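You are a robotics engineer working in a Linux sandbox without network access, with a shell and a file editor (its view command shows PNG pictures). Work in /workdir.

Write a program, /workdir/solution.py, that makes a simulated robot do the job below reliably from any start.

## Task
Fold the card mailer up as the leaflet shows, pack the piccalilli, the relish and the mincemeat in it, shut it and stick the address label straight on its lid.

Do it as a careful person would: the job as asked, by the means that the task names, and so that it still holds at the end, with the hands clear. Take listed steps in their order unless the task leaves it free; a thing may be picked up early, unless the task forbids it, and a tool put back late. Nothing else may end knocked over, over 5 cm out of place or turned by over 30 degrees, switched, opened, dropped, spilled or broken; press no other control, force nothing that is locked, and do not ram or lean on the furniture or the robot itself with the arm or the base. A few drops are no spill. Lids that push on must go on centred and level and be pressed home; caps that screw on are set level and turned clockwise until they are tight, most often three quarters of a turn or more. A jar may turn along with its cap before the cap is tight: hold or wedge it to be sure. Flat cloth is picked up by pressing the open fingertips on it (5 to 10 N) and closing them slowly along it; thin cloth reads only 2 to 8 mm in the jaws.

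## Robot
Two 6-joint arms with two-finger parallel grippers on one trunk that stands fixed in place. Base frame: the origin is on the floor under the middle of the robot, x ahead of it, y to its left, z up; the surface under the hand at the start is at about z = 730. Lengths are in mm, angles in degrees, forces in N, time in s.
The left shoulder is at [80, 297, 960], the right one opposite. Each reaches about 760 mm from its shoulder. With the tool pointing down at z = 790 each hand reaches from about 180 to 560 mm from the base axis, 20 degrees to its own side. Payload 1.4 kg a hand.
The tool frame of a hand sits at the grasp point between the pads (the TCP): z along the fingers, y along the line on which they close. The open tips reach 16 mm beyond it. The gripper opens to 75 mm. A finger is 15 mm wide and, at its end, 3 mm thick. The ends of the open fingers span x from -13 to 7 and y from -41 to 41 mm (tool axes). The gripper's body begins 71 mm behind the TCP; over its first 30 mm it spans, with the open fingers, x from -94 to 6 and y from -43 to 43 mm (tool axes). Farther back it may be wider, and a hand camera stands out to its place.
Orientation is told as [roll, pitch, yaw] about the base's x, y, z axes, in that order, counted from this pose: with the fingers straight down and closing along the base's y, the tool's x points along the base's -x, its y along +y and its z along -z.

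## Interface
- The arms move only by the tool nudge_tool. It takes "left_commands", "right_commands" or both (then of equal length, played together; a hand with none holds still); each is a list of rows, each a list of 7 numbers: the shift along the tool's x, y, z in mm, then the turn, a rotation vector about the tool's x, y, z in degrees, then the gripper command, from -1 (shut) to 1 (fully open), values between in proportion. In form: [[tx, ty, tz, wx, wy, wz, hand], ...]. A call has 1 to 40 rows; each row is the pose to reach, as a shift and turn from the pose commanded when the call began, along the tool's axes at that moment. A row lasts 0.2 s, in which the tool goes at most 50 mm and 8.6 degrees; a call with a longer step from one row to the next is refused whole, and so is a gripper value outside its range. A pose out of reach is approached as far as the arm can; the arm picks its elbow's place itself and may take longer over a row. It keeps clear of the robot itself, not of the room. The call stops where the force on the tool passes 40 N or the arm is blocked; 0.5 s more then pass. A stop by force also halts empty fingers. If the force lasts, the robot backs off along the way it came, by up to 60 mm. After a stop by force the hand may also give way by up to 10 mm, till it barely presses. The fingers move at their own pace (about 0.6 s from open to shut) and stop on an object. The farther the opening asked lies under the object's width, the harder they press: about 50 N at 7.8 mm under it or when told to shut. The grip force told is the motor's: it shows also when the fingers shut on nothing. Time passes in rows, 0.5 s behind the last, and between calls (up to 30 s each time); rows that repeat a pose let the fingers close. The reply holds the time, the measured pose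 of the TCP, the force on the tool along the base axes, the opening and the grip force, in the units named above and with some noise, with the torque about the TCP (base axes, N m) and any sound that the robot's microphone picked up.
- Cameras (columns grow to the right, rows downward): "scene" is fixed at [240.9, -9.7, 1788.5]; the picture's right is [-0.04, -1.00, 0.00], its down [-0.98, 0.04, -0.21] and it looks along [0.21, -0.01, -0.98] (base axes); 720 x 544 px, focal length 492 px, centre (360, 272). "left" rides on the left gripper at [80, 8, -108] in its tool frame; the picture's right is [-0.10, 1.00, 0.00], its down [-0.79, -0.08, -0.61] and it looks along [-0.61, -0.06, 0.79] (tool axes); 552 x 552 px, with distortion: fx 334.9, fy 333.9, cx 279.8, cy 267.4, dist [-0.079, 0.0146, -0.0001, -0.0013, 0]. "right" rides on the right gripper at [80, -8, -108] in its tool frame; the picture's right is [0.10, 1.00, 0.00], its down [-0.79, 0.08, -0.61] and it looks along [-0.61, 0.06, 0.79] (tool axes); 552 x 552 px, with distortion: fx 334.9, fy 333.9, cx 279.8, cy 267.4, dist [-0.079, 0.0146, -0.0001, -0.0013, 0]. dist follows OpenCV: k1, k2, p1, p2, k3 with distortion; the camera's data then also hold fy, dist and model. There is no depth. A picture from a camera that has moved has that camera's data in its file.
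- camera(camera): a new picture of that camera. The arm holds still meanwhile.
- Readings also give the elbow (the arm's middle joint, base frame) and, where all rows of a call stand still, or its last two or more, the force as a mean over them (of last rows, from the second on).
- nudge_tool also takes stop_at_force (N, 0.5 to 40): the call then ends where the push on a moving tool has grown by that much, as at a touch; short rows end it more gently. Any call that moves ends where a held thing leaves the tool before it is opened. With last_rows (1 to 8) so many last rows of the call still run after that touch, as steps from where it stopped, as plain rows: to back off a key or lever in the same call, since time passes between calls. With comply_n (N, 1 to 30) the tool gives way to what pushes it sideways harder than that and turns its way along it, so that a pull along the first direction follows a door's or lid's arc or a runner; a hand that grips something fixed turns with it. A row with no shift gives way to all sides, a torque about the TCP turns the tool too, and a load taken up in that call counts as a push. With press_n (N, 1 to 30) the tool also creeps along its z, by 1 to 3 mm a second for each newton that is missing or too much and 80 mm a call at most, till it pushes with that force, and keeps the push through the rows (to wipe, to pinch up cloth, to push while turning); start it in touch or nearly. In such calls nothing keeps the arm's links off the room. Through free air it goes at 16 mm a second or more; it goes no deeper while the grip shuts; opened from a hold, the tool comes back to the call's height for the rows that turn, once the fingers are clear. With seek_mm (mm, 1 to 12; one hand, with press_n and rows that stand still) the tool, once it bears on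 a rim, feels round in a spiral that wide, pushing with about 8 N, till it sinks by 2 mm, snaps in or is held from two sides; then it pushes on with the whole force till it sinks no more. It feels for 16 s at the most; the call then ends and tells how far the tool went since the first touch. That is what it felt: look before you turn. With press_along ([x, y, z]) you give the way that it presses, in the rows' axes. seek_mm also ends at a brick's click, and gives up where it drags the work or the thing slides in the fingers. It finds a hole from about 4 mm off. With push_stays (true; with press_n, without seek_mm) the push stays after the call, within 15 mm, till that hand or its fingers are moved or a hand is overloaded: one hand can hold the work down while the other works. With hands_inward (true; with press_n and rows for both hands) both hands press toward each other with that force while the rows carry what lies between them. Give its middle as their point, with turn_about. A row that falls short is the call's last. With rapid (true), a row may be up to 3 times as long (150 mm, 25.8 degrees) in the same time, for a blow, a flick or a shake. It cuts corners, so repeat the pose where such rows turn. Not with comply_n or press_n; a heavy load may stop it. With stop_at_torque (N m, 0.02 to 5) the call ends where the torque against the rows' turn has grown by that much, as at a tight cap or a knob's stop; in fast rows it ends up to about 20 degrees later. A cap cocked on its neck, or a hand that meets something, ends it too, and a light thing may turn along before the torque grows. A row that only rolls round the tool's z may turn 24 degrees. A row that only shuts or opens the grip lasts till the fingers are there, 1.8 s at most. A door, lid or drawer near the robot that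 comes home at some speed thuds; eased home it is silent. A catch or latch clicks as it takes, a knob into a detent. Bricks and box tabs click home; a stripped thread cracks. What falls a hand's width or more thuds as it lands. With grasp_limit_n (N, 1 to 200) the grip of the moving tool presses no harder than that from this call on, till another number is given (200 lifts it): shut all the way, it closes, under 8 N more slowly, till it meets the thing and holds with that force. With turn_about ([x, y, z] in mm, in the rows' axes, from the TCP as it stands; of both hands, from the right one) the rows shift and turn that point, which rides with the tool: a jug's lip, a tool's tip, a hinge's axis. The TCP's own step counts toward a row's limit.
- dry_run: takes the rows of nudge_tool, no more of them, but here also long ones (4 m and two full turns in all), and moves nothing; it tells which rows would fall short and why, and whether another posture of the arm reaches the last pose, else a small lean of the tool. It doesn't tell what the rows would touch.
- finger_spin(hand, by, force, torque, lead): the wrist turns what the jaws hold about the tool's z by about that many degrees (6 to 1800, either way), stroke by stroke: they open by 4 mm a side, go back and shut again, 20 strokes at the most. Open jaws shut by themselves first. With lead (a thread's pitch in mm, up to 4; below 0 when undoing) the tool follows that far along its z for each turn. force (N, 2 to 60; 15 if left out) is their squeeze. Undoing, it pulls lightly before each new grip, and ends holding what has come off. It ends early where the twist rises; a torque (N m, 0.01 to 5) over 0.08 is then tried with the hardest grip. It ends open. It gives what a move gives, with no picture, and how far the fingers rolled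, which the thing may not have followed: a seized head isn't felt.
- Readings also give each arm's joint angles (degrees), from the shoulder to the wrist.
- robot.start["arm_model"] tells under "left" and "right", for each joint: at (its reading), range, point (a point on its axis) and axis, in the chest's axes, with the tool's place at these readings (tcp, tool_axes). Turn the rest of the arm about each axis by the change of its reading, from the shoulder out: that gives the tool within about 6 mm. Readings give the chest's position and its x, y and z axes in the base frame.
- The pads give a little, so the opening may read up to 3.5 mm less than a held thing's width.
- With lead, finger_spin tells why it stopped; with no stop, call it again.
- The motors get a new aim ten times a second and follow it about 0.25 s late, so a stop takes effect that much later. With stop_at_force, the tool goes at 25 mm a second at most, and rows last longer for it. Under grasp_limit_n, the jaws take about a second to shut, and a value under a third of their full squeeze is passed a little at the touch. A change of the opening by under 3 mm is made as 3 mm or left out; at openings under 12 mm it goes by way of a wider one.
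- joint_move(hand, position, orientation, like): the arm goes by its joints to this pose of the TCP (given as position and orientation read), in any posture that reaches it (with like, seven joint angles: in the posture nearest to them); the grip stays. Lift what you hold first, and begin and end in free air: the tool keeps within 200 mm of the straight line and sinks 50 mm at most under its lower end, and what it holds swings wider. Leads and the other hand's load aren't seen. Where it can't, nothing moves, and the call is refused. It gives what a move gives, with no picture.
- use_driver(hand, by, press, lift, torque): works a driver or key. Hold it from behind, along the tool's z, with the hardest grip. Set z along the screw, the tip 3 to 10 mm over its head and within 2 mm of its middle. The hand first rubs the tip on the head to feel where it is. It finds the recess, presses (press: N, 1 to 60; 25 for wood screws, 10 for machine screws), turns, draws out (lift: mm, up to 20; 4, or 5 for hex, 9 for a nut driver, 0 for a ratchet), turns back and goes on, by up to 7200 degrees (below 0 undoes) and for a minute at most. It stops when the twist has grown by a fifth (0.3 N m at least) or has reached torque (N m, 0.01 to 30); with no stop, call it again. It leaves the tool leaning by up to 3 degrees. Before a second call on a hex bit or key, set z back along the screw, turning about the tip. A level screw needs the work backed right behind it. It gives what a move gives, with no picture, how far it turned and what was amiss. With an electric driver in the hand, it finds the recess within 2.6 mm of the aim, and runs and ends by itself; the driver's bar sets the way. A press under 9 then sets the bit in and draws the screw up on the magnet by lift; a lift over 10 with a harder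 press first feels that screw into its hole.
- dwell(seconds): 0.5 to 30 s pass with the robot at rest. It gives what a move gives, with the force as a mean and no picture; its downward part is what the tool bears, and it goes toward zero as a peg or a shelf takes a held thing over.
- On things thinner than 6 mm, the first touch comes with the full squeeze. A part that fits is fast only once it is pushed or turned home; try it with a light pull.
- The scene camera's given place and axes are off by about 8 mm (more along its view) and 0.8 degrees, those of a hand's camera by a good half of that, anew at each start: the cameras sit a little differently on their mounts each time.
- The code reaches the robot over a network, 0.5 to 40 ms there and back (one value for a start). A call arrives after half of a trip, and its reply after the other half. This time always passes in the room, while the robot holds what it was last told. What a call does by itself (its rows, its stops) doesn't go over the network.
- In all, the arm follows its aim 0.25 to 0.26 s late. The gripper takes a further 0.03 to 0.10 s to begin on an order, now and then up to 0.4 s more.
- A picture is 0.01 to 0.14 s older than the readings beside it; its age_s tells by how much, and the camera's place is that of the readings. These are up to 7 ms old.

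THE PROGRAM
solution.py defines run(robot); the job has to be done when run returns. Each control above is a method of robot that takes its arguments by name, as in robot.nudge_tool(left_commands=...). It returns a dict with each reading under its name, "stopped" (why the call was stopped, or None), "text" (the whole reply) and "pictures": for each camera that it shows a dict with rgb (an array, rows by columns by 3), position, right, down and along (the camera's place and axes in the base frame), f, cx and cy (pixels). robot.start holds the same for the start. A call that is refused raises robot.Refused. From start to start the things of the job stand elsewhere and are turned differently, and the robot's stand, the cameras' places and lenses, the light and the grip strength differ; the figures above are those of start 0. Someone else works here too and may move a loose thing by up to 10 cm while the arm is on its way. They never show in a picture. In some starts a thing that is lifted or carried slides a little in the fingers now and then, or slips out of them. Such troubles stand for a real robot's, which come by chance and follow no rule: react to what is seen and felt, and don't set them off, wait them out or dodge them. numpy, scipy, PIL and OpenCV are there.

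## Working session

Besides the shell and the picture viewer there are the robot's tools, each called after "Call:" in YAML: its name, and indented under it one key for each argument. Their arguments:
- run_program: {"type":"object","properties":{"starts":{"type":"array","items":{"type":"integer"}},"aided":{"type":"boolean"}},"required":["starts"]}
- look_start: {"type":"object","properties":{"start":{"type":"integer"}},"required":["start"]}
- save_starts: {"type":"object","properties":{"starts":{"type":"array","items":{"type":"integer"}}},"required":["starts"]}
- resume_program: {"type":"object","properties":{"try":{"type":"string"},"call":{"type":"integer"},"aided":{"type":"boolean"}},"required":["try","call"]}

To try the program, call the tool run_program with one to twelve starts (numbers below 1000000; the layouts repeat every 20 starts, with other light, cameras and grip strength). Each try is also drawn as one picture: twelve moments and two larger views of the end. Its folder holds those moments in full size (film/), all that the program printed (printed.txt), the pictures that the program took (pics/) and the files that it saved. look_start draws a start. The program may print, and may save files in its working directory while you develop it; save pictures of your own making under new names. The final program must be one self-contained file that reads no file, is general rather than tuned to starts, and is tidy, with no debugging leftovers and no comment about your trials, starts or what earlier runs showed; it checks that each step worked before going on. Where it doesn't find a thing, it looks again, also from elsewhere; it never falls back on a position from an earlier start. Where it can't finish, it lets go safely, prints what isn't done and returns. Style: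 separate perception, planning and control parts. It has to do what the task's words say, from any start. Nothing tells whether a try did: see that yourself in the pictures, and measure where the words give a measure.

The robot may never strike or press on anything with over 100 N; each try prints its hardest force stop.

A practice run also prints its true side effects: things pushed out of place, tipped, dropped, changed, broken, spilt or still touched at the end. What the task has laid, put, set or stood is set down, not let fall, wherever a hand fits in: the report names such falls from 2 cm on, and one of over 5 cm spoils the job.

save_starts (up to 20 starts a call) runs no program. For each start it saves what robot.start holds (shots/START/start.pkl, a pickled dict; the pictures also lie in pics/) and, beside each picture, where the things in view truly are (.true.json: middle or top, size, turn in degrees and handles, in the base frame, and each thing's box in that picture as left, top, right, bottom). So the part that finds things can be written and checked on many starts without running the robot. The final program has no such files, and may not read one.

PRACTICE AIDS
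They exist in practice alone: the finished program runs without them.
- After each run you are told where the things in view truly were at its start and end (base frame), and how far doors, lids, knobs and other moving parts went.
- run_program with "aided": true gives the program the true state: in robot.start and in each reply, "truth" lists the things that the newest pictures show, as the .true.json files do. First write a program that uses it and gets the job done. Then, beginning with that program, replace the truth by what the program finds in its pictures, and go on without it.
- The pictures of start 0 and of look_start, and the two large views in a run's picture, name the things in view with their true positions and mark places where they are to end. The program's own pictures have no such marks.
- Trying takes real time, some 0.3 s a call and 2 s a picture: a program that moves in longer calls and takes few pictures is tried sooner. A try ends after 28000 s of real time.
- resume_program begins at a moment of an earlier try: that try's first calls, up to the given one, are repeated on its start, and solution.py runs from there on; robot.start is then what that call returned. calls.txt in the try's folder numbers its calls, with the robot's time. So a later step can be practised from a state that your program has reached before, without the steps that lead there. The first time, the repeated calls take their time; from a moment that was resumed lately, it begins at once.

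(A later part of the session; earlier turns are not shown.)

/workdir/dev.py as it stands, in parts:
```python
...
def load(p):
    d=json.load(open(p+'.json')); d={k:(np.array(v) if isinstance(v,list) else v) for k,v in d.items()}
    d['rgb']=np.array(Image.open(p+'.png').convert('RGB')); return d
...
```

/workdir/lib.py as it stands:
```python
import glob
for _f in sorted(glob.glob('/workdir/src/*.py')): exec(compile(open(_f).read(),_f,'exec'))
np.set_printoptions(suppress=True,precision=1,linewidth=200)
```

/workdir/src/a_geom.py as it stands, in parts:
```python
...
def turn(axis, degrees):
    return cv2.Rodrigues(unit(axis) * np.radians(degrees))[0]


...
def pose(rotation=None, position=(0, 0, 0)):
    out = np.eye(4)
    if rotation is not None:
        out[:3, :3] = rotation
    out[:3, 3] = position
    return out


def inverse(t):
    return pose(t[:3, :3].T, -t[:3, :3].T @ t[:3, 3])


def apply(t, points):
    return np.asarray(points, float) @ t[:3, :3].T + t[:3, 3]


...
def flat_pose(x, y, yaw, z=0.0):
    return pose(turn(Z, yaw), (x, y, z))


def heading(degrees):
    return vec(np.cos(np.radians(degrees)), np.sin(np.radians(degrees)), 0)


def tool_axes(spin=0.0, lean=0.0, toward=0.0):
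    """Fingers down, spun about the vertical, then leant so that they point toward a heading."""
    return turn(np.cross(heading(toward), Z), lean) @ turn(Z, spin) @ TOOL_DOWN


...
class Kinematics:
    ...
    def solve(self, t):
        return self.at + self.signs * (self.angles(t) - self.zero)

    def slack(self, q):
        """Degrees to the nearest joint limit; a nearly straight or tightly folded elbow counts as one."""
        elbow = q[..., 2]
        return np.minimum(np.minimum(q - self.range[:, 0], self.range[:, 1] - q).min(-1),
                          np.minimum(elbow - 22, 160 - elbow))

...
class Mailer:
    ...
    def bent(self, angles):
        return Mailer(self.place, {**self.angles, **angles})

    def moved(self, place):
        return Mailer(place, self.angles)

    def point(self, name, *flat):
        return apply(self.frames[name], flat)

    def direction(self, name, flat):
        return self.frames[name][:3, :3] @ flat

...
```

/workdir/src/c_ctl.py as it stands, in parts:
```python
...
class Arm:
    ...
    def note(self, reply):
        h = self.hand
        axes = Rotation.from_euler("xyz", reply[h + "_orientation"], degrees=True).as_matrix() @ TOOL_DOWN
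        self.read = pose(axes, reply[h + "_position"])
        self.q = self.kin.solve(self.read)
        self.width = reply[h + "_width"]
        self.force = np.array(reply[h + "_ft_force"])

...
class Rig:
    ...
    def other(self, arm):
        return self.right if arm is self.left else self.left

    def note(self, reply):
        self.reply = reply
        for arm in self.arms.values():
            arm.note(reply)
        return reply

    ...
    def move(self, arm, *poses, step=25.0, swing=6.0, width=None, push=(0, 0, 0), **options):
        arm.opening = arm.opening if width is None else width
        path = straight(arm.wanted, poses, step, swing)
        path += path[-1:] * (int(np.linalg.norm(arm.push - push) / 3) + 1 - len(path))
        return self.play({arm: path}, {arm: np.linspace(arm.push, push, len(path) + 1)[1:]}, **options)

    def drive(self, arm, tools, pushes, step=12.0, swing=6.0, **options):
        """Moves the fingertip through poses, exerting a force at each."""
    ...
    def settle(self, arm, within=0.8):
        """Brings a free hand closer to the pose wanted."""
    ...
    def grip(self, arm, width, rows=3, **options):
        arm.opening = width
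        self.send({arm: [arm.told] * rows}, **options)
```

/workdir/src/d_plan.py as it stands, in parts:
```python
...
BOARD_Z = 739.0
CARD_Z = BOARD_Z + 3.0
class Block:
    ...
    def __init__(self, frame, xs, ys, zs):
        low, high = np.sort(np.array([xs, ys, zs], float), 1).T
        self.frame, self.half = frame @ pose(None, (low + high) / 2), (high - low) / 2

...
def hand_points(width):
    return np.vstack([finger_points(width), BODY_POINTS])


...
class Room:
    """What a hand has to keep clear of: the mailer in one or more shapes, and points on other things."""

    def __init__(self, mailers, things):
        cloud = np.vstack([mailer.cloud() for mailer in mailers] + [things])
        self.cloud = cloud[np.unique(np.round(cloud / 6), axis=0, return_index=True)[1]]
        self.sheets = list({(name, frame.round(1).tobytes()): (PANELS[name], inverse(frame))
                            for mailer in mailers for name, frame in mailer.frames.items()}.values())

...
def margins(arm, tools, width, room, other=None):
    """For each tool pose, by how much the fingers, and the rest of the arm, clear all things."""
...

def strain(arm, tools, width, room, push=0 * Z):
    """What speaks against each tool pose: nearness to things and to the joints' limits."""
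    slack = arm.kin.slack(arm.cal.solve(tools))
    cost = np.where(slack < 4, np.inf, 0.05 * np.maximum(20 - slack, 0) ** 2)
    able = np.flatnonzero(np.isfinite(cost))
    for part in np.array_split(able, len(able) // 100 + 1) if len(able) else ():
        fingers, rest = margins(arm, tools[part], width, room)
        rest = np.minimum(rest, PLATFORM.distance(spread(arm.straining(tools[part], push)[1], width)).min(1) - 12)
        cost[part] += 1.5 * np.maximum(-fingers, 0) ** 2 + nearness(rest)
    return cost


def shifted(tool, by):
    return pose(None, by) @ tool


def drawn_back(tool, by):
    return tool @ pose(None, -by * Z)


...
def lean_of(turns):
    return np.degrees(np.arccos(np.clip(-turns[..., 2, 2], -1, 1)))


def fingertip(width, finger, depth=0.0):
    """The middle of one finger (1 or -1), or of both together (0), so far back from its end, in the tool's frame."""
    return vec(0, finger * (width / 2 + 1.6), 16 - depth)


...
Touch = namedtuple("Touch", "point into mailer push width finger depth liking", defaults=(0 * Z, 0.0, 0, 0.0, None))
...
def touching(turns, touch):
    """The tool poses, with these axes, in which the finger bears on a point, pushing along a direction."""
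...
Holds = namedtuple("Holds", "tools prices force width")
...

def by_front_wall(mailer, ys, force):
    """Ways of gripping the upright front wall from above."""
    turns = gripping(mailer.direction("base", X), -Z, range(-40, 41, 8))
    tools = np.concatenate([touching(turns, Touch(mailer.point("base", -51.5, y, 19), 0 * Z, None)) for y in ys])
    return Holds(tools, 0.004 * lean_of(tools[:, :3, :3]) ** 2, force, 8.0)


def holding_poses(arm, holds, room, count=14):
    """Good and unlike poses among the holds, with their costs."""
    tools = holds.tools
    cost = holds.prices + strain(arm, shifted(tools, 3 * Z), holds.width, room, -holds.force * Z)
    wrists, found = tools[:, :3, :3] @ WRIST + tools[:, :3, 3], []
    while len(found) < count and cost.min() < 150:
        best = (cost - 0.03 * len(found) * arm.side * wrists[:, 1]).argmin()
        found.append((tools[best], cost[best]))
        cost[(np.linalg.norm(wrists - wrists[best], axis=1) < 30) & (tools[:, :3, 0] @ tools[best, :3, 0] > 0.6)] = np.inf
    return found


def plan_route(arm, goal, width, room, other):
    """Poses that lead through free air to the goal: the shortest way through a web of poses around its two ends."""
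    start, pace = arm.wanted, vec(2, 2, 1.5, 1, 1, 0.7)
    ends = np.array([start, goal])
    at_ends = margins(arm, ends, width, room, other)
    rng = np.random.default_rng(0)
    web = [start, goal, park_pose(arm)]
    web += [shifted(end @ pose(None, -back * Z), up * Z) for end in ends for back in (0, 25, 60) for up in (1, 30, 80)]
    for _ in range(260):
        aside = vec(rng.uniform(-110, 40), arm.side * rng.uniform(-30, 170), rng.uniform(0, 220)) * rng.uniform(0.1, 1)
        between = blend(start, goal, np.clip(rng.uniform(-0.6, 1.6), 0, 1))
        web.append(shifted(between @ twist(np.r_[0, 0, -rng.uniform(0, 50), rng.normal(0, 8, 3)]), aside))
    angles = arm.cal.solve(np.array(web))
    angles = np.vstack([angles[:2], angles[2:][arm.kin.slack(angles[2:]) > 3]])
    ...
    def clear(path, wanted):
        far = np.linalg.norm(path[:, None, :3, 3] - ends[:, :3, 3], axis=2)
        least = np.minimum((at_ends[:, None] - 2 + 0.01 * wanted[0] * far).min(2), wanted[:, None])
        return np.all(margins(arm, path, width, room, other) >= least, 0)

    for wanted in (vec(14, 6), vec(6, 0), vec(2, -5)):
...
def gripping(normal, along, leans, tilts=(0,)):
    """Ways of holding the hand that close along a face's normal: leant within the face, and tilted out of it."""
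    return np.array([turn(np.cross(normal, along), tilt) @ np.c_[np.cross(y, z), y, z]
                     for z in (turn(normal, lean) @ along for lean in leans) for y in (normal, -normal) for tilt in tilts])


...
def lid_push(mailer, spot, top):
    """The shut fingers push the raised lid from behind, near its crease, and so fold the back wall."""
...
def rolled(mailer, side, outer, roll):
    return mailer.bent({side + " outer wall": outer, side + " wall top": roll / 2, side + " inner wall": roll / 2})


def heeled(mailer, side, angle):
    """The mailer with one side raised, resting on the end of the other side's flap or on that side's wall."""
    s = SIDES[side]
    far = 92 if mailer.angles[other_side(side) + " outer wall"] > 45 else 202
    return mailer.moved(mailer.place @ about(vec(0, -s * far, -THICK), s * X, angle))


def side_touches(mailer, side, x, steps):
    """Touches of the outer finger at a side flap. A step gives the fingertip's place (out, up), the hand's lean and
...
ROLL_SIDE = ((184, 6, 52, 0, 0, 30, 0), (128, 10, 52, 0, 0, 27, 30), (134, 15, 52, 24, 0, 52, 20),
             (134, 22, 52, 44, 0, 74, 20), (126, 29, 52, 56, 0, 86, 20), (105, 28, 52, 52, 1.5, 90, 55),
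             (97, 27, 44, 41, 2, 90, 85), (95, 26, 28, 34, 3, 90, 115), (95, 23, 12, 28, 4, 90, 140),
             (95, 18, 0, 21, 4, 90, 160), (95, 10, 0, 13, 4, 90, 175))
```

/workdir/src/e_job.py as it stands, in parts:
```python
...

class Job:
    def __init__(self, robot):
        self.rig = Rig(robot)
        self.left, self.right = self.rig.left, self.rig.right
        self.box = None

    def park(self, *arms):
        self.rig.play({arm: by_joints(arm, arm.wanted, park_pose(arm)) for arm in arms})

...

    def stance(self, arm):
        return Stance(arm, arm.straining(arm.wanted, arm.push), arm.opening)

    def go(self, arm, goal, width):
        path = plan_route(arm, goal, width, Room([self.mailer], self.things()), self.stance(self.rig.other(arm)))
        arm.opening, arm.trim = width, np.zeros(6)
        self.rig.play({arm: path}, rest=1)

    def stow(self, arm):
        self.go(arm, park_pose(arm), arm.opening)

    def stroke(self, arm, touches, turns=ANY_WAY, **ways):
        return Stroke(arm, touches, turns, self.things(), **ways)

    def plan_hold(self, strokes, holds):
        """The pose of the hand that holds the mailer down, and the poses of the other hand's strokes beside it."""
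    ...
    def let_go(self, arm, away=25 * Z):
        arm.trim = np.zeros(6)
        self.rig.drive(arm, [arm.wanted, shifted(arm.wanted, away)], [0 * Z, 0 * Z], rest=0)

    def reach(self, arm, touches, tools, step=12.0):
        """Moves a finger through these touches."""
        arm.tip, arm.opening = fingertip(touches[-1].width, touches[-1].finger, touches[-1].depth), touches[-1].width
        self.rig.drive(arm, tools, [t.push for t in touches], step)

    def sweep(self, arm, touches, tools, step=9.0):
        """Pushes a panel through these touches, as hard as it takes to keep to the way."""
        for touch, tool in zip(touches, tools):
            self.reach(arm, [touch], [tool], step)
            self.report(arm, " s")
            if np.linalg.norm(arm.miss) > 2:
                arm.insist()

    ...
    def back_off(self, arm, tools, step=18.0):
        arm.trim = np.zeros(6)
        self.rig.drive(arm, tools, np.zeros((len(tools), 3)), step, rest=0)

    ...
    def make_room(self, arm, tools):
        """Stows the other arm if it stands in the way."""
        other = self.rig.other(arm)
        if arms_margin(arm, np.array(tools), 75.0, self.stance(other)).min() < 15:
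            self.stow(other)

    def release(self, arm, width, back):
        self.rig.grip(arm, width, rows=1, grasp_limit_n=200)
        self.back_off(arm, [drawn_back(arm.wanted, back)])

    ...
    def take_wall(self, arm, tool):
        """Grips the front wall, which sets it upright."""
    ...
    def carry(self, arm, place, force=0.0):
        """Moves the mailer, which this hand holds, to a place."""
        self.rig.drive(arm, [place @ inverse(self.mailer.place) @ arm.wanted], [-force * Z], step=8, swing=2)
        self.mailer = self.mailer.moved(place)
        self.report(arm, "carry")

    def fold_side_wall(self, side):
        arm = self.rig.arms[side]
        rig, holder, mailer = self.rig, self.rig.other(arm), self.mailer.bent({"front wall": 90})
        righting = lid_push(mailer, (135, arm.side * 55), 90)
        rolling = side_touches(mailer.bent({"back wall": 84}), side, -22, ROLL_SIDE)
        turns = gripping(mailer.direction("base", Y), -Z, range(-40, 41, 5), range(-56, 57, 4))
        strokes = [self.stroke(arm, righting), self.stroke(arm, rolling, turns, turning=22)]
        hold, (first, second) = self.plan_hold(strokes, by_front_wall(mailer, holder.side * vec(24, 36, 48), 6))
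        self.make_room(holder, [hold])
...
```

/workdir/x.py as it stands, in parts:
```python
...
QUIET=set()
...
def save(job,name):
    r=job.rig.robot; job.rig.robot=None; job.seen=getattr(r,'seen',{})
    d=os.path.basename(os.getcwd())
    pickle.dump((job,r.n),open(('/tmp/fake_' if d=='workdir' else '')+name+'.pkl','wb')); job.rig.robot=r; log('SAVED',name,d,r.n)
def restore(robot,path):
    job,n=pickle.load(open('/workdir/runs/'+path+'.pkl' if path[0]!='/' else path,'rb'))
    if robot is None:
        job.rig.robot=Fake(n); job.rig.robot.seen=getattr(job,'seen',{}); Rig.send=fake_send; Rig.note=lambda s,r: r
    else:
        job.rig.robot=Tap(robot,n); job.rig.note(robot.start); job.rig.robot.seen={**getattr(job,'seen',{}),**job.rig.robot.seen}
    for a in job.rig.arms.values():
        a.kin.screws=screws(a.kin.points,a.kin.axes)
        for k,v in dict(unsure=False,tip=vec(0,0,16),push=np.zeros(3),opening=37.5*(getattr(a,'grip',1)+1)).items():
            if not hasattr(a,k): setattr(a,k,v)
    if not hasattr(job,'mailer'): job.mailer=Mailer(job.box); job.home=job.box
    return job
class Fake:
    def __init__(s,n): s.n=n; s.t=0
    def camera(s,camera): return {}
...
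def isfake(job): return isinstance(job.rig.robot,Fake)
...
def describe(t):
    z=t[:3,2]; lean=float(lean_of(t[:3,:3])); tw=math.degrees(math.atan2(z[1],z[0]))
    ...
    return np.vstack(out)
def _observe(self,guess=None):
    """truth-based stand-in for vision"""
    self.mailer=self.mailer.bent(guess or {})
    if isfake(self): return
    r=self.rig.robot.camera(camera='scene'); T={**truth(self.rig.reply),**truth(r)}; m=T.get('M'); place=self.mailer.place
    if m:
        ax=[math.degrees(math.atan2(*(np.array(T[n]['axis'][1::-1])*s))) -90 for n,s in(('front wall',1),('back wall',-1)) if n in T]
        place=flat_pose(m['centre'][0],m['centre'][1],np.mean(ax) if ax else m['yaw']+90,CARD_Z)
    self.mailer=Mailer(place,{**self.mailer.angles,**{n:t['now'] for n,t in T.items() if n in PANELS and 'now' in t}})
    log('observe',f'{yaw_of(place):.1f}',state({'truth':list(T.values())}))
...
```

```bash
cd /workdir && cat tab2.py | head -20; ls shots/0 shots/0/pics; cat > t.py <<'E'
import json,glob,numpy as np
for s in range(20):
    T={}
    for f in glob.glob(f'shots/{s}/pics/*.true.json'):
        d=json.load(open(f)); d=d if isinstance(d,list) else d.get('things',d)
        for t in d: T[t['name']]=t
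    m=T['card mailer']; o=f"{s:2d} M{[int(v) for v in m['centre'][:2]]} {m['yaw']+90:.0f}"
    for n in ('piccalilli','relish','mincemeat'):
        if n in T:
            c=np.array(T[n]['centre']); d=c[:2]-(60,300); o+=f" | {n[0]} {c.round().astype(int).tolist()} r{np.hypot(*d):.0f} b{np.degrees(np.arctan2(d[1],d[0])):.0f} t{T[n].get('tilt',0):.0f}"
    if 'address label' in T: o+=f" | L{[int(v) for v in T['address label']['centre'][:2]]}"
    print(o)
E
python t.py; cat src/b_see.py
```

```text
import json,pickle,numpy as np
np.set_printoptions(suppress=True,precision=1,linewidth=200)
from collections import defaultdict
D=defaultdict(lambda: defaultdict(list))
ex={}
for i in range(20):
    T={}
    for c in ['scene','left','right']:
        for t in json.load(open(f'shots/{i}/pics/000_{c}.true.json'))['things']: T[t['name']]=t
    m=T['card mailer']; c=np.array(m['centre']); 
    # yaw from pivots
    a=np.array(T['address label']['centre'])-c
    yaw=np.arctan2(a[1],a[0])-np.arctan2(-335.3,115.5)
    R=np.array([[np.cos(yaw),np.sin(yaw),0],[-np.sin(yaw),np.cos(yaw),0],[0,0,1]])
    print(i,np.degrees(yaw).round(2),m['yaw'],R@a, [ (R@(np.array(T[j]['centre'])-c))[:2] for j in ['piccalilli','relish','mincemeat']])
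    for n,t in T.items():
        ex[n]=t
        for k in ['centre','pivot']:
            if k in t: D[n][k].append(R@(np.array(t[k])-c))
        if 'handles' in t: D[n]['h'].append(R@(np.array(t['handles'][0])-c))
shots/0:
pics
start.pkl

shots/0/pics:
000_left.json
000_left.png
000_left.true.json
000_right.json
000_right.png
000_right.true.json
000_scene.json
000_scene.png
000_scene.true.json
 0 M[388, 18] 0 | p [343, 281, 758] r284 b-4 t0 | r [478, 359, 758] r422 b8 t0 | m [662, 334, 755] r603 b3 t21 | L[506, -316]
 1 M[290, -125] 0 | p [212, 118, 758] r237 b-50 t0 | r [216, 194, 758] r189 b-34 t0 | m [531, 205, 758] r480 b-11 t0 | L[408, -460]
 2 M[347, -30] 0 | p [340, 287, 758] r280 b-3 t0 | r [282, 208, 758] r240 b-23 t0 | m [600, 274, 758] r541 b-3 t0 | L[461, -365]
 3 M[349, -8] -1 | p [260, 202, 758] r223 b-26 t0 | r [445, 331, 758] r386 b5 t0 | m [607, 319, 758] r547 b2 t0 | L[460, -344]
 4 M[308, -75] 0 | p [305, 192, 758] r268 b-24 t0 | r [237, 204, 758] r201 b-28 t0 | m [543, 289, 758] r483 b-1 t0 | L[424, -410]
 5 M[295, -37] -1 | p [271, 256, 758] r216 b-12 t0 | r [266, 326, 758] r208 b7 t0 | m [475, 251, 758] r418 b-7 t0 | L[407, -373]
 6 M[386, -10] -1 | p [323, 312, 758] r263 b3 t0 | r [481, 329, 758] r422 b4 t0 | m [629, 330, 758] r570 b3 t0 | L[499, -346]
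 7 M[357, 18] 0 | p [330, 373, 758] r280 b15 t0 | r [448, 358, 758] r392 b9 t0 | m [534, 308, 758] r474 b1 t0 | L[474, -317]
 8 M[341, -46] 0 | p [284, 245, 758] r231 b-14 t0 | r [307, 319, 758] r248 b4 t0 | m [589, 244, 758] r532 b-6 t0 | L[455, -382]
 9 M[339, -49] 0 | p [281, 294, 758] r221 b-2 t0 | r [242, 190, 758] r213 b-31 t0 | m [562, 323, 758] r503 b3 t0 | L[456, -383]
10 M[391, -155] -1 | p [318, 29, 758] r374 b-46 t0 | r [359, 141, 758] r339 b-28 t0 | m [625, 185, 758] r577 b-12 t0 | L[499, -492]
11 M[402, -32] -1 | p [368, 295, 758] r308 b-1 t0 | r [497, 307, 758] r437 b1 t0 | m [634, 323, 758] r574 b2 t0 | L[514, -368]
12 M[445, -100] 0 | p [369, 154, 758] r342 b-25 t0 | r [446, 166, 758] r409 b-19 t0 | m [722, 193, 755] r671 b-9 t19 | L[561, -435]
13 M[344, -69] -1 | p [273, 247, 758] r219 b-14 t0 | r [334, 321, 758] r275 b4 t0 | m [576, 270, 758] r517 b-3 t0 | L[455, -406]
14 M[351, -105] 1 | p [290, 232, 758] r240 b-16 t0 | r [438, 340, 755] r380 b6 t18 | m [599, 225, 758] r544 b-8 t0 | L[472, -438]
15 M[401, 23] -1 | p [306, 264, 758] r249 b-8 t0 | r [339, 346, 758] r283 b9 t0 | m [582, 310, 758] r522 b1 t0 | L[513, -314]
16 M[285, -53] 0 | p [245, 297, 758] r185 b-1 t0 | r [209, 186, 758] r188 b-37 t0 | m [515, 282, 758] r455 b-2 t0 | L[399, -389]
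17 M[386, 6] 1 | p [308, 261, 758] r251 b-9 t0 | r [486, 203, 758] r437 b-13 t0 | m [657, 334, 755] r598 b3 t20 | L[507, -327]
18 M[342, -103] -1 | p [247, 82, 758] r287 b-49 t0 | r [355, 170, 758] r322 b-24 t0 | m [577, 227, 758] r522 b-8 t0 | L[454, -439]
19 M[349, -146] -1 | p [315, 107, 758] r320 b-37 t0 | r [324, 216, 758] r277 b-18 t0 | m [626, 152, 756] r585 b-15 t22 | L[461, -482]


# ======================================================================
# Perception
# ======================================================================

class View:
    """A picture with its lens and the place of its camera."""

    def __init__(self, data):
        self.rgb = np.asarray(data["rgb"])
        self.f = vec(data["f"], data.get("fy", data["f"]))
        self.centre = vec(data["cx"], data["cy"]) - 0.5
        self.dist = np.array(data.get("dist", np.zeros(5)), float)
        axes = np.array([data["right"], data["down"], data["along"]], float).T
        self.given = pose(Rotation.from_matrix(axes).as_matrix(), data["position"])
        self.pose = self.given
        self.image = cv2.GaussianBlur(self.rgb.astype(np.float32), (0, 0), 0.7)

    def project(self, points, camera=None):
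        """Pixels of points in the room; those out of sight come far outside the picture."""
        p = apply(inverse(self.pose if camera is None else camera), points)
        depth = np.maximum(p[..., 2], 1e-3)
        x, y = p[..., 0] / depth, p[..., 1] / depth
        r2 = np.minimum(x * x + y * y, 4.0)
        k1, k2, p1, p2, k3 = self.dist
        gain = 1 + r2 * (k1 + r2 * (k2 + r2 * k3))
        u = x * gain + 2 * p1 * x * y + p2 * (r2 + 2 * x * x)
        v = y * gain + p1 * (r2 + 2 * y * y) + 2 * p2 * x * y
        pixels = np.stack([u, v], -1) * self.f + self.centre
        return np.where((p[..., 2:] > 15) & (r2[..., None] < 4), pixels, -1e4)

    def rays(self, pixels):
        lens = np.array([[self.f[0], 0, self.centre[0]], [0, self.f[1], self.centre[1]], [0, 0, 1]])
        flat = cv2.undistortPoints(np.asarray(pixels, float).reshape(-1, 1, 2), lens, self.dist)[:, 0]
        return np.c_[flat, np.ones(len(flat))] @ self.pose[:3, :3].T

    def on_level(self, pixels, z):
        rays = self.rays(pixels)
        return self.pose[:3, 3] + rays * ((z - self.pose[2, 3]) / rays[:, 2:])

    def inside(self, pixels, margin=2):
        h, w = self.rgb.shape[:2]
        return np.all((pixels >= margin) & (pixels <= vec(w - 1, h - 1) - margin), -1)

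    def sample(self, pixels, image=None):
        p = np.asarray(pixels, np.float32)
        grid = p.reshape(-1, 1, 2) if p.ndim == 2 else p
        out = cv2.remap(self.image if image is None else image, grid[..., 0].copy(), grid[..., 1].copy(),
                        cv2.INTER_LINEAR)
        return out[:, 0] if p.ndim == 2 else out


def is_green(rgb):
    r, g, b = np.moveaxis(rgb + 4.0, -1, 0)
    return (g > 1.12 * r) & (g > 1.0 * b) & (g > 22)


def is_card(rgb):
    r, g, b = np.moveaxis(rgb + 4.0, -1, 0)
    return (r > 1.0 * g) & (r < 1.5 * g) & (g > 1.08 * b) & (g < 2.0 * b) & (r > 100)


BLANK = mirrored([(-93.7, 0.1), (-95, 5), (-98.8, 8.9), (-104, 10.3), (-104, 88), (-102, 88.1), (-100.5, 109.3),
                  (-86.1, 134.3), (-58.3, 134.3), (-52.9, 130), (-52.7, 143.8), (-48.9, 143.9), (-45.7, 200.7),
                  (-9.5, 200.7), (-9, 203.6), (9, 203.6), (9.5, 200.7), (45.7, 200.7), (48.9, 143.9), (52.7, 143.8),
                  (52.9, 130), (58.3, 134.3), (86.1, 134.3), (100.5, 109.3), (102, 87.4), (108.1, 86.9),
                  (111.4, 93.8), (117.3, 101.2), (126.4, 109.3), (137.3, 116.6), (148.5, 122.9), (181.4, 122.9),
                  (196.4, 80.5), (202, 80), (202, 74.7), (227.9, 74.7), (235.8, 73.2), (243.1, 68.4),
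                  (248.1, 61.2), (249.7, 52.4)])


def find_blank(view, z, centre, reach, yaws, cell=3.0):
    """The flat blank's pose on the level z, by matching its shape; and the share of it that agrees."""
    half = int((reach + 290) / cell)
    steps = np.arange(-half, half + 1) * cell
    gx, gy = np.meshgrid(centre[0] + steps, centre[1] + steps, indexing="ij")
    colours = view.sample(view.project(np.stack([gx, gy, np.full_like(gx, z)], -1)))
    card, green = is_card(colours).astype(np.float32), is_green(colours).astype(np.float32)
    size = int(290 / cell)
    best = (-np.inf, None)
    for yaw in yaws:
        shape = np.zeros((2 * size + 1, 2 * size + 1), np.uint8)
        corners = (BLANK @ turn(Z, yaw)[:2, :2].T / cell + size)[:, ::-1]
        cv2.fillPoly(shape, [np.round(corners * 16).astype(np.int32)], 1, shift=4)
        disc = cv2.getStructuringElement(cv2.MORPH_ELLIPSE, (11, 11))
        rim = (cv2.dilate(shape, disc) - shape).astype(np.float32)
        hem = (shape - cv2.erode(shape, disc)).astype(np.float32)
        score = (cv2.matchTemplate(green, rim - shape, cv2.TM_CCORR)
                 + cv2.matchTemplate(card, hem - rim, cv2.TM_CCORR)) / (rim.sum() + hem.sum())
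        i, j = np.unravel_index(score.argmax(), score.shape)
        if score[i, j] > best[0]:
            best = (score[i, j], flat_pose(gx[i + size, j + size], gy[i + size, j + size], yaw, z))
    return best[1], best[0]


def card_edges(view, points, tangents, outward, camera, reach):
    """Where card meets the green board near these model points: (indices, pixels, normals)."""
    pixels = view.project(points, camera)
    along = view.project(points + 0.5 * tangents, camera) - pixels
    normals = along[:, ::-1] * (1, -1) / np.maximum(np.linalg.norm(along, axis=1), 1e-9)[:, None]
    normals *= np.sign(np.sum(normals * (view.project(points + 0.5 * outward, camera) - pixels), 1))[:, None]
    steps = np.arange(-reach - 6, reach + 6.1, 0.5)
    lines = pixels[:, None] + steps[None, :, None] * normals[:, None]
    colours = view.sample(lines)
    red = colours[..., 0]
    drop = red[:, 10:-14] - red[:, 14:-10]
    good = is_card(colours[:, 6:-18]) & is_green(colours[:, 24:]) & view.inside(lines[:, 12:-12], 6)
    merit = np.where(good, drop * (1 - 0.3 * np.abs(steps[12:-12]) / reach), 0)
    merit[:, [0, -1]] = 0
    at = merit.argmax(1)
    rows = np.flatnonzero((merit.max(1) > 12) & (at > 0))
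    at = at[rows]
    a, b, c = drop[rows, at - 1], drop[rows, at], drop[rows, at + 1]
    peak = (b >= a) & (b >= c)
    offset = steps[12:-12][at] + 0.25 * (a - c) / np.minimum(a - 2 * b + c, -1e-6)
    rows = rows[peak]
    return rows, pixels[rows] + offset[peak, None] * normals[rows], normals[rows]


def fit_camera_to_blank(view, blank, camera):
    """The camera's pose that lays the blank's outline on the picture, with the edges used."""
    flat, direction = along_outline(BLANK, 4.0, 6.0)
    points = apply(blank, lift(flat))
    tangents = lift(direction) @ blank[:3, :3].T
    outward = np.cross(Z, tangents)
    for reach in (22, 12, 6, 3):
        rows, pixels, normals = card_edges(view, points, tangents, outward, camera, reach)
        if len(rows) < 40:
            return None

        def misfit(x):
            off = np.sum((view.project(points[rows], camera @ twist(x)) - pixels) * normals, 1)
            return np.r_[off, x[:3] / 60, x[3:] / 12]

        fit = least_squares(misfit, np.zeros(6), loss="soft_l1", f_scale=reach / 8)
        camera = camera @ twist(fit.x)
    return camera, points[rows], pixels, normals, fit.fun[:-6]


def finger_tip(views, mount, guess):
    """The pixel of an open finger's end, from pictures in which card or board lies behind it."""
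    view = views[0]
    centre = view.project(guess, mount)
    ahead = unit(centre - view.project(guess - 12 * Z, mount))
    across = ahead[::-1] * (1, -1)
    steps = np.arange(-30, 30.1, 0.25)
    grid = centre + steps[:, None, None] * ahead + steps[None, :, None] * across
    found = []
    for view in views:
        colours = view.sample(grid)
        behind = np.median(colours[-40:].reshape(-1, 3), 0)
        finger = ~(is_card(colours) | is_green(colours))
        if finger[-40:].mean() > 0.03 or not 0.1 < finger[:40].mean() < 0.8:
            continue
        _, parts = cv2.connectedComponents(cv2.morphologyEx(finger.astype(np.uint8), cv2.MORPH_OPEN, np.ones((9, 9))))
        part = parts == np.bincount(parts[:20].ravel())[1:].argmax() + 1 if parts[:20].any() else None
        if part is None:
            continue
        end = np.flatnonzero(part.any(1))[-1]
        if not 40 < end < len(steps) - 40 or part[end - 20:end].sum(1).max() > 48:
            continue
        middle = int(np.nonzero(part[end - 14:end - 4])[1].mean())
        line = colours[end - 20:end + 24, middle - 2:middle + 3].mean(1)
        inner, outer = line[:6].mean(0), line[-6:].mean(0)
        if np.linalg.norm(inner - outer) < 25:
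            continue
        reach = ((line - outer) @ (inner - outer)).sum() / np.sum((inner - outer) ** 2)
        band = colours[end - 14:end - 4, max(middle - 28, 0):middle + 29].mean(0)
        weight = np.linalg.norm(band - outer, axis=1) > 0.5 * np.linalg.norm(inner - outer)
        side = steps[max(middle - 28, 0) + np.flatnonzero(weight)].mean()
        found.append(centre + (steps[end - 20] + 0.25 * reach) * ahead + side * across)
    return np.median(found, 0) if found else None


class Calibration:
    """Where a hand truly is, given its joints' readings and the side on which their play lies."""

    GIVE = vec(0.065, 0.065, 0.065, 0.52, 0.52, 0.52)
    PRIOR = np.r_[[0] * 12, GIVE, -0.18, -0.06, -0.04, -0.08, -0.1, -0.15, [0] * 6]
    SPREAD = np.r_[[3.5] * 3, [0.4] * 3, [2.0] * 6, 0.5 * GIVE, [0.08] * 6, [6.0] * 3, [0.8] * 3]
    PIVOT = pose(None, (350, 0, 780))
    FINGER_ENDS = (vec(4.5, -38.5, 16.5), vec(4.5, 38.5, 16.5))

    def __init__(self, kin, mount):
        self.kin, self.given_mount = kin, mount
        self.sightings, self.ends = [], None
        self.set(self.PRIOR)

    def set(self, x):
        self.x = x
        self.mount = self.given_mount @ twist(x[:6])
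        self.offset, self.sag, self.play = x[6:12], x[12:18], x[18:24]
        self.stand = self.PIVOT @ twist(x[24:]) @ inverse(self.PIVOT)

    def link_angles(self, q, lead, weight=None):
        return q + self.offset + self.sag * (self.kin.weight(q) if weight is None else weight) + self.play * lead

    def motor_angles(self, q, lead):
        return q - self.offset - self.sag * self.kin.weight(q) - self.play * lead

    def tool(self, links):
        return self.stand @ self.kin.forward(links)

    def solve(self, tool):
        return self.kin.solve(inverse(self.stand) @ tool)

    def add(self, view, q, lead, blank):
        """Takes in a picture of the flat blank; tells whether the blank was found in it."""
        seen, score = find_blank(view, blank[2, 3], blank[:2, 3], 70, np.arange(-10, 10.1, 2.5) + yaw_of(blank))
        fit = fit_camera_to_blank(view, np.eye(4), inverse(seen) @ view.pose) if score > 0.15 else None
        if fit is None or len(fit[1]) < 70 or np.std(fit[4]) > 0.45:
            return False
        camera, points, pixels, normals, misfit = fit
        slopes = np.array([np.sum((view.project(points, camera @ twist(step)) - pixels) * normals, 1) - misfit
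                           for step in 0.01 * np.eye(6)]).T / 0.01
        doubt = np.linalg.inv(slopes.T @ slopes * 375 / len(points)) + np.diag([0.09] * 3 + [0.0025] * 3)
        self.sightings.append((q, lead, self.kin.weight(q), inverse(camera), np.linalg.cholesky(np.linalg.inv(doubt)).T))
        return True

    def misfit(self, x, blank):
        self.set(x)
        back = inverse(blank)
        parts = [scale @ untwist(seen @ back @ self.tool(self.link_angles(q, lead, weight)) @ self.mount)
                 for q, lead, weight, seen, scale in self.sightings]
        if self.ends is not None:
            view, pixels = self.ends
            parts.append((view.project(np.array(self.FINGER_ENDS), self.mount) - pixels).ravel() / 0.25)
        return np.concatenate(parts + [(x - self.PRIOR) / self.SPREAD])


def yaw_of(t):
    return math.degrees(math.atan2(t[1, 0], t[0, 0]))


def calibrate(calibrations, blank):
    """Fits the hands' calibrations to their sightings; returns the blank's pose that goes with them."""
    size = len(Calibration.PRIOR)

    def placed(x):
        return blank @ flat_pose(*x[:3])

    def misfit(x):
        return np.concatenate([x[:3] / (20, 20, 2)] + [c.misfit(x[3 + i * size:3 + (i + 1) * size], placed(x))
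                                                       for i, c in enumerate(calibrations)])

    x = least_squares(misfit, np.r_[0, 0, 0, np.concatenate([c.x for c in calibrations])], max_nfev=8).x
    x = least_squares(misfit, x, loss="soft_l1", f_scale=1.5, max_nfev=12).x
    misfit(x)
    return placed(x)
```

```bash
cd /workdir && cat > t.py <<'E'
from x import *
job=restore(None,'065_start2/above'); a=job.left
for lean in (0,10,20,30,35,40,45,50,55):
    best=None; near=None
    for r in range(150,800,5):
        t=pose(tool_axes(0,lean,0),(60+r,300,765))
        if a.kin.slack(a.cal.solve(t))>4:
            best=r; near=near or r
    t=pose(tool_axes(0,lean,0),(60+best,300,765))
    print(lean,near,best,a.cal.solve(t).round(),apply(t,hand_points(60))[:,2].min()-739)
print(a.kin.range)
E
python t.py; python - <<'E'
from PIL import Image
ims=[Image.open(f'/workdir/shots/{s}/pics/000_{c}.png') for s,c in ((12,'scene'),(12,'left'),(16,'scene'),(16,'left'))]
W=Image.new('RGB',(1272,1104))
for i,im in enumerate(ims): W.paste(im,((i%2)*720,(i//2)*552))
W.save('/workdir/v/a.png')
E
```

```text
0 150 480 [ 0. 78. 32. 72. 90.  0.] 10.0
10 175 525 [ 0. 80. 27. 65. 90.  0.] 9.027538708136149
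20 220 565 [ 0. 78. 31. 52. 90.  0.] 8.570777064145773
30 265 610 [ 0. 81. 26. 44. 90.  0.] 8.643593539448943
35 285 630 [ 0. 82. 27. 38. 90.  0.] 8.878532236918772
40 305 645 [ 0. 80. 34. 28. 90.  0.] 9.24377564229053
45 325 665 [ 0. 82. 31. 23. 90.  0.] 9.73654403270939
50 340 685 [ 0. 86. 26. 19. 90.  0.] 10.353087143182506
55 355 700 [ 0. 87. 27. 12. 90.  0.] 4.063045726535165
[[-148.  173.]
 [ -88.  118.]
 [   2.  175.]
 [ -88.   88.]
 [   2.  178.]
 [-118.  118.]]
```

View /workdir/v/a.png

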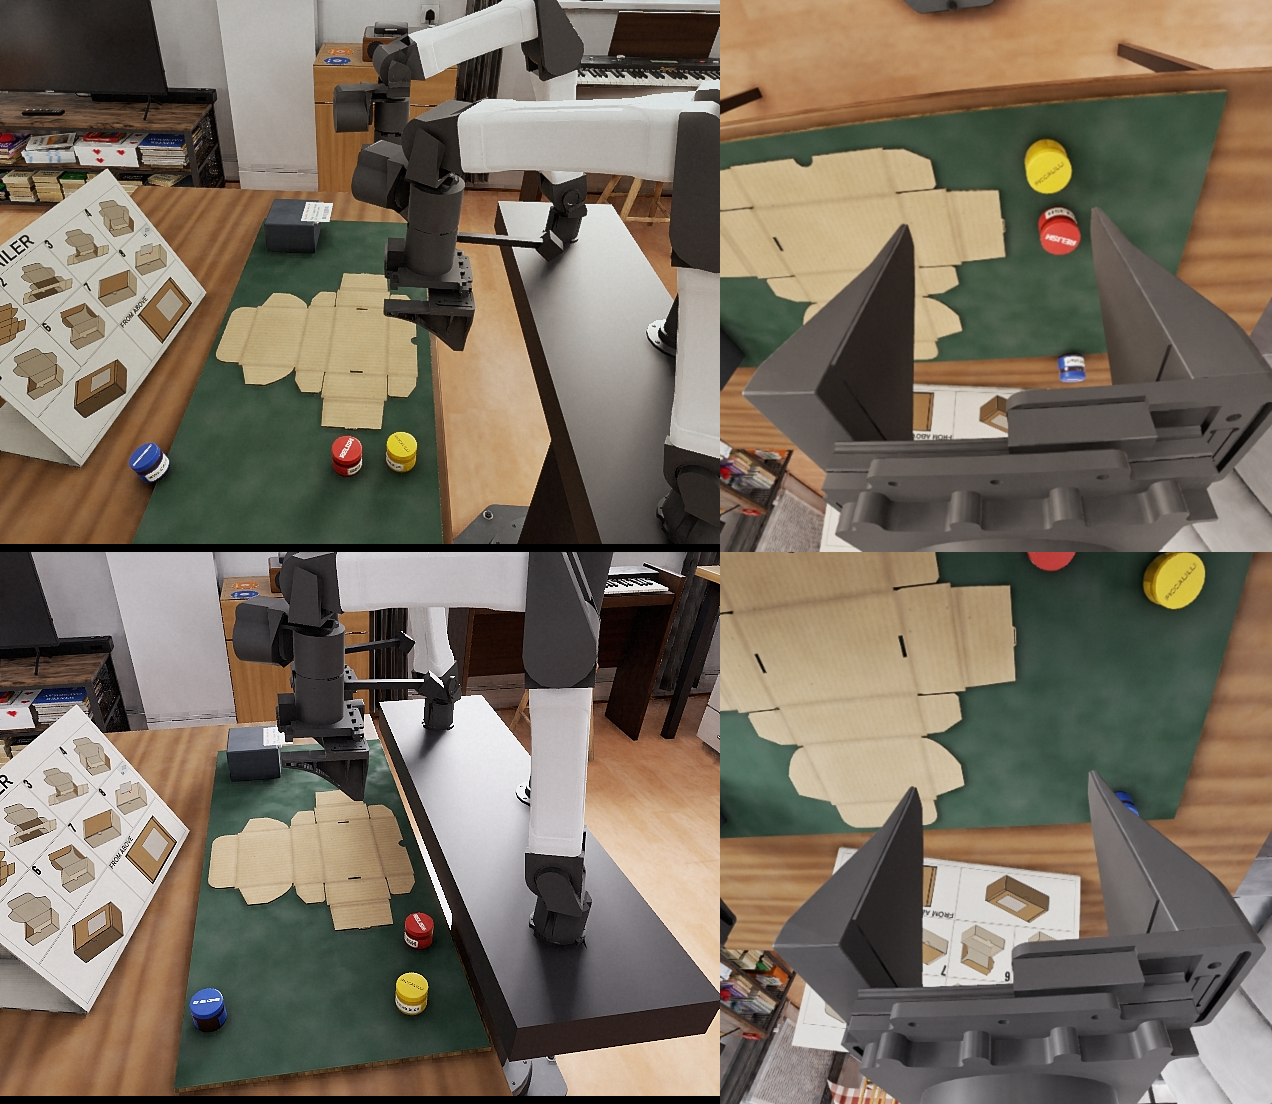

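```bash
cd /workdir && python - <<'E'
import re
p=open('src/d_plan.py').read()
old=p[p.index('def by_front_wall'):p.index('def holding_poses')]
new='''def by_wall(mailer, normal, spots, force):
    """Ways of gripping an upright wall from above, at these spots of the floor's plan."""
    turns = gripping(mailer.direction("base", normal), -Z, range(-40, 41, 8))
    tools = np.concatenate([touching(turns, Touch(mailer.point("base", *spot, 19), 0 * Z, None)) for spot in spots])
    return Holds(tools, 0.004 * lean_of(tools[:, :3, :3]) ** 2, force, 8.0 + 8 * abs(normal[1]))


def by_front_wall(mailer, side, force):
    return by_wall(mailer, X, [(-51.5, SIDES[side] * y) for y in (24, 36, 48)], force)


def by_side_wall(mailer, side, force):
    return by_wall(mailer, Y, [(x, SIDES[side] * 87.3) for x in (-28, -16, -4)], force)


'''
p=p.replace(old,new)
p=p.replace('''    def __init__(self, mailers, things):
        cloud = np.vstack([mailer.cloud() for mailer in mailers] + [things])''','''    def __init__(self, mailers, things, without=()):
        cloud = np.vstack([mailer.cloud(without) for mailer in mailers] + [things])''')
p=p.replace('''for mailer in mailers for name, frame in mailer.frames.items()}.values())''','''for mailer in mailers for name, frame in mailer.frames.items() if name not in without}.values())''')
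p=p.replace('''        return np.all(margins(arm, path, width, room, other) >= least, 0)
''','''        return np.all(gaps(path) >= least, 0)
''').replace('''    at_ends = margins(arm, ends, width, room, other)
''','''
    def gaps(path):
        fingers, rest = margins(arm, path, width, room, other)
        if load:
            places = path[:, :3, 3]
            nearest = np.minimum(np.linalg.norm(places[:, None] - room.cloud, axis=2).min(1), places[:, 2] - BOARD_Z + 8)
            fingers = np.minimum(fingers, nearest - load)
        return np.array([fingers, rest])

    at_ends = gaps(ends)
''').replace('def plan_route(arm, goal, width, room, other):','def plan_route(arm, goal, width, room, other, load=0.0):')
p+='''


def wall_top_touch(mailer, side):
    """The fingertips, a little apart, press the rolled wall down so that its tab clicks into the floor."""
    across = mailer.direction("base", Y)
    return Touch(mailer.point("base", -14, SIDES[side] * 84, 55), -Z, rolled(mailer, side, 90, 180), -16 * Z, 5.0,
                 liking=lambda turns: np.where(np.abs(turns[:, :, 2] @ across) < 0.25, 0.0, np.inf))


JARS = ("piccalilli", "relish", "mincemeat")
JAR_RADIUS, JAR_HEIGHT = 21.0, 38.0
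JAR_SLOTS = ((-2, -48), (-10, 0), (-2, 48))
JAR_POINTS = np.array([radius * heading(h) + z * Z for h in range(0, 360, 24)
                       for radius, z in ((JAR_RADIUS, 20), (JAR_RADIUS, JAR_HEIGHT), (9, JAR_HEIGHT))])
JAR_LEANS = np.arange(-30, 76, 5)


def jar_grasps(arm, jar, width, room):
    """For each lean of the hand against the jar, the best grasp of a jar with this pose, and its cost."""
    headings = range(0, 360, 10)
    tools = np.array([jar @ pose(turn(Z, h) @ tool_axes(0, lean), (0, 0, 27)) for lean in JAR_LEANS for h in headings])
    cost = strain(arm, tools, width, room) + strain(arm, shifted(tools, 35 * Z), width, room)
    cost = (cost + 0.002 * lean_of(tools[:, :3, :3]) ** 2).reshape(len(JAR_LEANS), -1)
    return tools.reshape(*cost.shape, 4, 4)[range(len(cost)), cost.argmin(1)], cost.min(1)
'''
open('src/d_plan.py','w').write(p)

j=open('src/e_job.py').read()
j=j.replace('''    def go(self, arm, goal, width):
        path = plan_route(arm, goal, width, Room([self.mailer], self.things()), self.stance(self.rig.other(arm)))
        arm.opening, arm.trim = width, np.zeros(6)
''','''    def go(self, arm, goal, width, load=0.0):
        """Moves a hand through free air; a load is the radius of what it holds."""
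        path = plan_route(arm, goal, width, self.room(), self.stance(self.rig.other(arm)), load)
        arm.opening, arm.trim = arm.opening if load else width, np.zeros(6)
''')
j=j.replace('''    def stance(self, arm):''','''    def room(self):
        return Room([self.mailer], self.things())

    def stance(self, arm):''')
j=j[:j.index('    def fold_side_wall')]+'''    def side_strokes(self, side, mailer):
        arm = self.rig.arms[side]
        turns = gripping(mailer.direction("base", Y), -Z, range(-40, 41, 5), range(-56, 57, 4))
        return [self.stroke(arm, side_touches(mailer, side, -22, ROLL_SIDE), turns, turning=22),
                self.stroke(arm, [wall_top_touch(mailer, side)])]

    def roll_side_wall(self, side, strokes, paths):
        """While the other hand holds the mailer, takes a side flap up, rolls it over the ears and presses it home."""
        arm = self.rig.arms[side]
        rig, holder, mailer = self.rig, self.rig.other(arm), self.mailer
        (rolling, (top,)), (tools, (press,)) = (stroke.touches for stroke in strokes), paths
        self.carry(holder, heeled(mailer, side, 8.5).place)
        self.go(arm, drawn_back(tools[0], 55), 0)
        self.reach(arm, rolling[:2], tools[:2])
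        self.carry(holder, mailer.place, 4)
        self.observe({side + " outer wall": 32})
        shift = self.mailer.place @ inverse(mailer.place)
        for touch, tool in zip(rolling[2:], tools[2:]):
            self.reach(arm, [touch], [shift @ tool], 8)
            self.report(arm, "roll")
        rig.grip(arm, 0, rows=6, grasp_limit_n=200)
        self.report(arm, "squeeze")
        astray = apply(inverse(self.mailer.place) @ arm.pose, fingertip(0, 0))[1] - arm.side * 87.3
        shift = shifted(shift, self.mailer.direction("base", astray * Y))
        rig.grip(arm, 10, rows=8)
        self.report(arm, "eased")
        self.release(arm, 30, 65)
        self.report(arm, "released")
        self.mailer = rolled(self.mailer, side, 90, 180)
        self.go(arm, shifted(shift @ press, 12 * Z), top.width)
        rig.settle(arm)
        self.reach(arm, [top._replace(push=-2 * Z), top], [shift @ press] * 2, 6)
        self.report(arm, "pressed")
        self.let_go(arm)

    def fold_first_side(self):
        arm, holder, mailer = self.right, self.left, self.mailer.bent({"front wall": 90})
        righting = lid_push(mailer, (135, -55), 90)
        strokes = [self.stroke(arm, righting)] + self.side_strokes("right", mailer.bent({"back wall": 84}))
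        hold, (tools, *paths) = self.plan_hold(strokes, by_front_wall(mailer, "left", 6))
        self.make_room(holder, [hold])
        self.take_wall(holder, hold)
        self.go(arm, drawn_back(tools[0], 40), 0)
        self.reach(arm, righting[:1], tools[:1])
        self.sweep(arm, righting[1:], tools[1:])
        self.back_off(arm, [tools[0], drawn_back(tools[0], 40)])
        self.mailer = self.mailer.bent({"back wall": 84})
        self.roll_side_wall("right", strokes[1:], paths)
        self.put_down(holder)

    def put_down(self, arm):
        self.rig.move(arm, arm.wanted)
        self.release(arm, 32, 55)

    def fold_second_side(self):
        holder, mailer = self.right, self.mailer
        jars = apply(inverse(mailer.place), [jar[:3, 3] for jar in self.jars.values()])
        nearest = min([y for x, y, _ in jars if abs(x + 20) < 130 and y > 0], default=999)
        there = mailer.moved(flat_pose(WORK_X, mailer.place[1, 3] - np.clip(320 - nearest, 0, 120), 0, CARD_Z))
        strokes = self.side_strokes("left", there)
        hold, paths = self.plan_hold(strokes, by_side_wall(there, "right", 6))
        hold = mailer.place @ inverse(there.place) @ hold
        self.stow(self.left)
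        self.take_wall(holder, hold)
        self.carry(holder, there.place)
        self.roll_side_wall("left", strokes, paths)
        self.stow(self.left)
        self.carry(holder, flat_pose(WORK_X, min(self.home[1, 3] + 70, 30), 0, CARD_Z))
        self.put_down(holder)

    # ------------------------------------------------------------------ packing

    def pack(self, name, slot):
        rig, arm = self.rig, self.left
        self.find_jars()
        jar = self.jars.pop(name)
        goal, room = self.mailer.place @ pose(None, (*slot, 0)), self.room()
        (picks, first), (places, second) = jar_grasps(arm, jar, 68, room), jar_grasps(arm, goal, 50, room)
        best = (first + second).argmin()
        self.note("jar", arm, first[best] + second[best], [picks[best], places[best]])
        pick, place = picks[best], places[best]
        arm.tip = 0 * Z
        self.go(arm, drawn_back(pick, 55), 68)
        rig.settle(arm)
        rig.move(arm, pick, step=12)
        rig.settle(arm, 2)
        rig.grip(arm, 0, grasp_limit_n=30)
        self.report(arm, "gripped")
        rig.move(arm, shifted(pick, 18 * Z), step=8)
        self.go(arm, shifted(place, 68 * Z), 42, 33)
        rig.move(arm, shifted(place, 44 * Z), step=8)
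        rig.settle(arm)
        rig.drive(arm, [shifted(place, 6 * Z), place], [0 * Z, -3 * Z], 8, rest=3)
        self.report(arm, "set")
        rig.grip(arm, 50, grasp_limit_n=200)
        self.back_off(arm, [shifted(place, 45 * Z)])
        self.jars[name] = goal
'''
j=j.replace('''class Job:''','''WORK_X = 365.0


class Job:''')
open('src/e_job.py','w').write(j)

x=open('x.py').read()
old=x[x.index("    for n in ('piccalilli','relish','mincemeat'):"):x.index("def _observe")]
x=x.replace(old,'''    return np.vstack(out+[apply(j,JAR_POINTS) for j in self.jars.values()])
def _find_jars(self):
    if isfake(self) and getattr(self,'jars',None): return
    if not isfake(self) and hasattr(self,'jars'): self.rig.robot.camera(camera='scene')
    self.jars={}
    for n in JARS:
        t=self.rig.robot.seen.get(n)
        if t: R=turn(Y,t.get('tilt',0)); self.jars[n]=pose(R,vec(*t['centre'])-19*R[:,2])
if not hasattr(Job,'find_jars'): Job.find_jars=_find_jars
''')
x=x.replace("job.home=job.box\n","job.home=job.box\n    if not hasattr(job,'jars'): _find_jars(job)\n")
open('x.py','w').write(x)
E
cat > solution.py <<'E'
import sys; sys.path.insert(0,'/workdir')
from x import *
def run(robot):
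    job=self=restore(robot,'060_start2/c'); rig=job.rig; QUIET.add('s')
    job.fold_first_side(); job.observe({'back wall':90}); save(job,'right')
    job.fold_second_side(); job.stow(job.right); job.observe(); save(job,'left')
    for n,s in zip(JARS,JAR_SLOTS): job.pack(n,s); job.observe()
    job.stow(job.left); job.find_jars(); job.observe(); save(job,'packed')
if __name__=='__main__': run(None)
E
time python solution.py
```

```text
   hold l 248 -92/40/-92
   push r 0 -20/58/100 -20/45/120 -20/32/120
   push r 0 -5/52/81 -2/52/88 -5/52/81 -8/46/67 -6/31/58 -4/23/27 -2/20/-2
   push r 0 140/0/0
SAVED right workdir 209
   hold r 236 0/24/0
   push l 0 2/52/-84 0/52/-90 2/52/-84 5/53/-77 8/47/-62 6/37/-45 3/28/-24 0/25/0 0/20/0
   push l 0 -120/12/-80
SAVED left workdir 241
   jar l 26 -80/40/-80 -20/40/-20
   jar l 22 -100/40/-100 -10/40/-10
   jar l 42 0/40/0 20/40/20
SAVED packed workdir 269
real	0m5.349s
user	0m5.223s
sys	0m0.283s
```

```bash
cd /workdir && sed -i 's/jar_grasps(arm, goal, 50, room)/jar_grasps(arm, goal, 56, room)/' src/e_job.py && python - <<'E'
p=open('/workdir/src/d_plan.py').read()
p=p.replace('''((JAR_RADIUS, 20), (JAR_RADIUS, JAR_HEIGHT), (9, JAR_HEIGHT))])''','''((JAR_RADIUS, 20), (JAR_RADIUS, JAR_HEIGHT), (13, JAR_HEIGHT))])''')
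p=p.replace('''    cost = strain(arm, tools, width, room) + strain(arm, shifted(tools, 35 * Z), width, room)
''','''    cost = strain(arm, tools, width, room, care=6) + 0.3 * strain(arm, shifted(tools, 35 * Z), width, room)
''')
p=p.replace('def strain(arm, tools, width, room, push=0 * Z):','def strain(arm, tools, width, room, push=0 * Z, care=0.0):').replace('1.5 * np.maximum(-fingers, 0) ** 2','1.5 * np.maximum(care - fingers, 0) ** 2')
open('/workdir/src/d_plan.py','w').write(p)
E
python solution.py | grep jar
```

```text
   jar l 136 -80/40/-80 -20/40/-20
   jar l 136 60/35/60 -20/35/-20
   jar l 218 0/40/0 20/40/20
```

```bash
cd /workdir && cat > t.py <<'E'
from x import *
job=restore(None,'/tmp/fake_left'); a=job.left
for lid in (0,-25):
 for x,y in ((330,30),(300,-80)):
  for yaw in (0,20,35) if lid==0 else (0,):
    m=job.mailer.moved(flat_pose(x,y,yaw,CARD_Z)).bent({'lid':lid}); things=np.zeros((0,3)); o=f'{lid} {x},{y},{yaw}: '
    for s in JAR_SLOTS:
        g=m.place@pose(None,(*s,0)); t,c=jar_grasps(a,g,50,Room([m],things)); i=c.argmin()
        o+=f'{c[i]:.0f} {describe(t[i])} ok{JAR_LEANS[c<70].min(initial=99)}..{JAR_LEANS[c<70].max(initial=-99)} | '; things=np.vstack([things,apply(g,JAR_POINTS)])
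    print(o)
E
python t.py
```

```text
Traceback (most recent call last):
  File "/workdir/t.py", line 2, in <module>
    job=restore(None,'/tmp/fake_left'); a=job.left
  File "/workdir/x.py", line 28, in restore
    job,n=pickle.load(open('/workdir/runs/'+path+'.pkl' if path[0]!='/' else path,'rb'))
                      ~~~~^^^^^^^^^^^^^^^^^^^^^^^^^^^^^^^^^^^^^^^^^^^^^^^^^^^^^^^^^^^^^
FileNotFoundError: [Errno 2] No such file or directory: '/tmp/fake_left'
```

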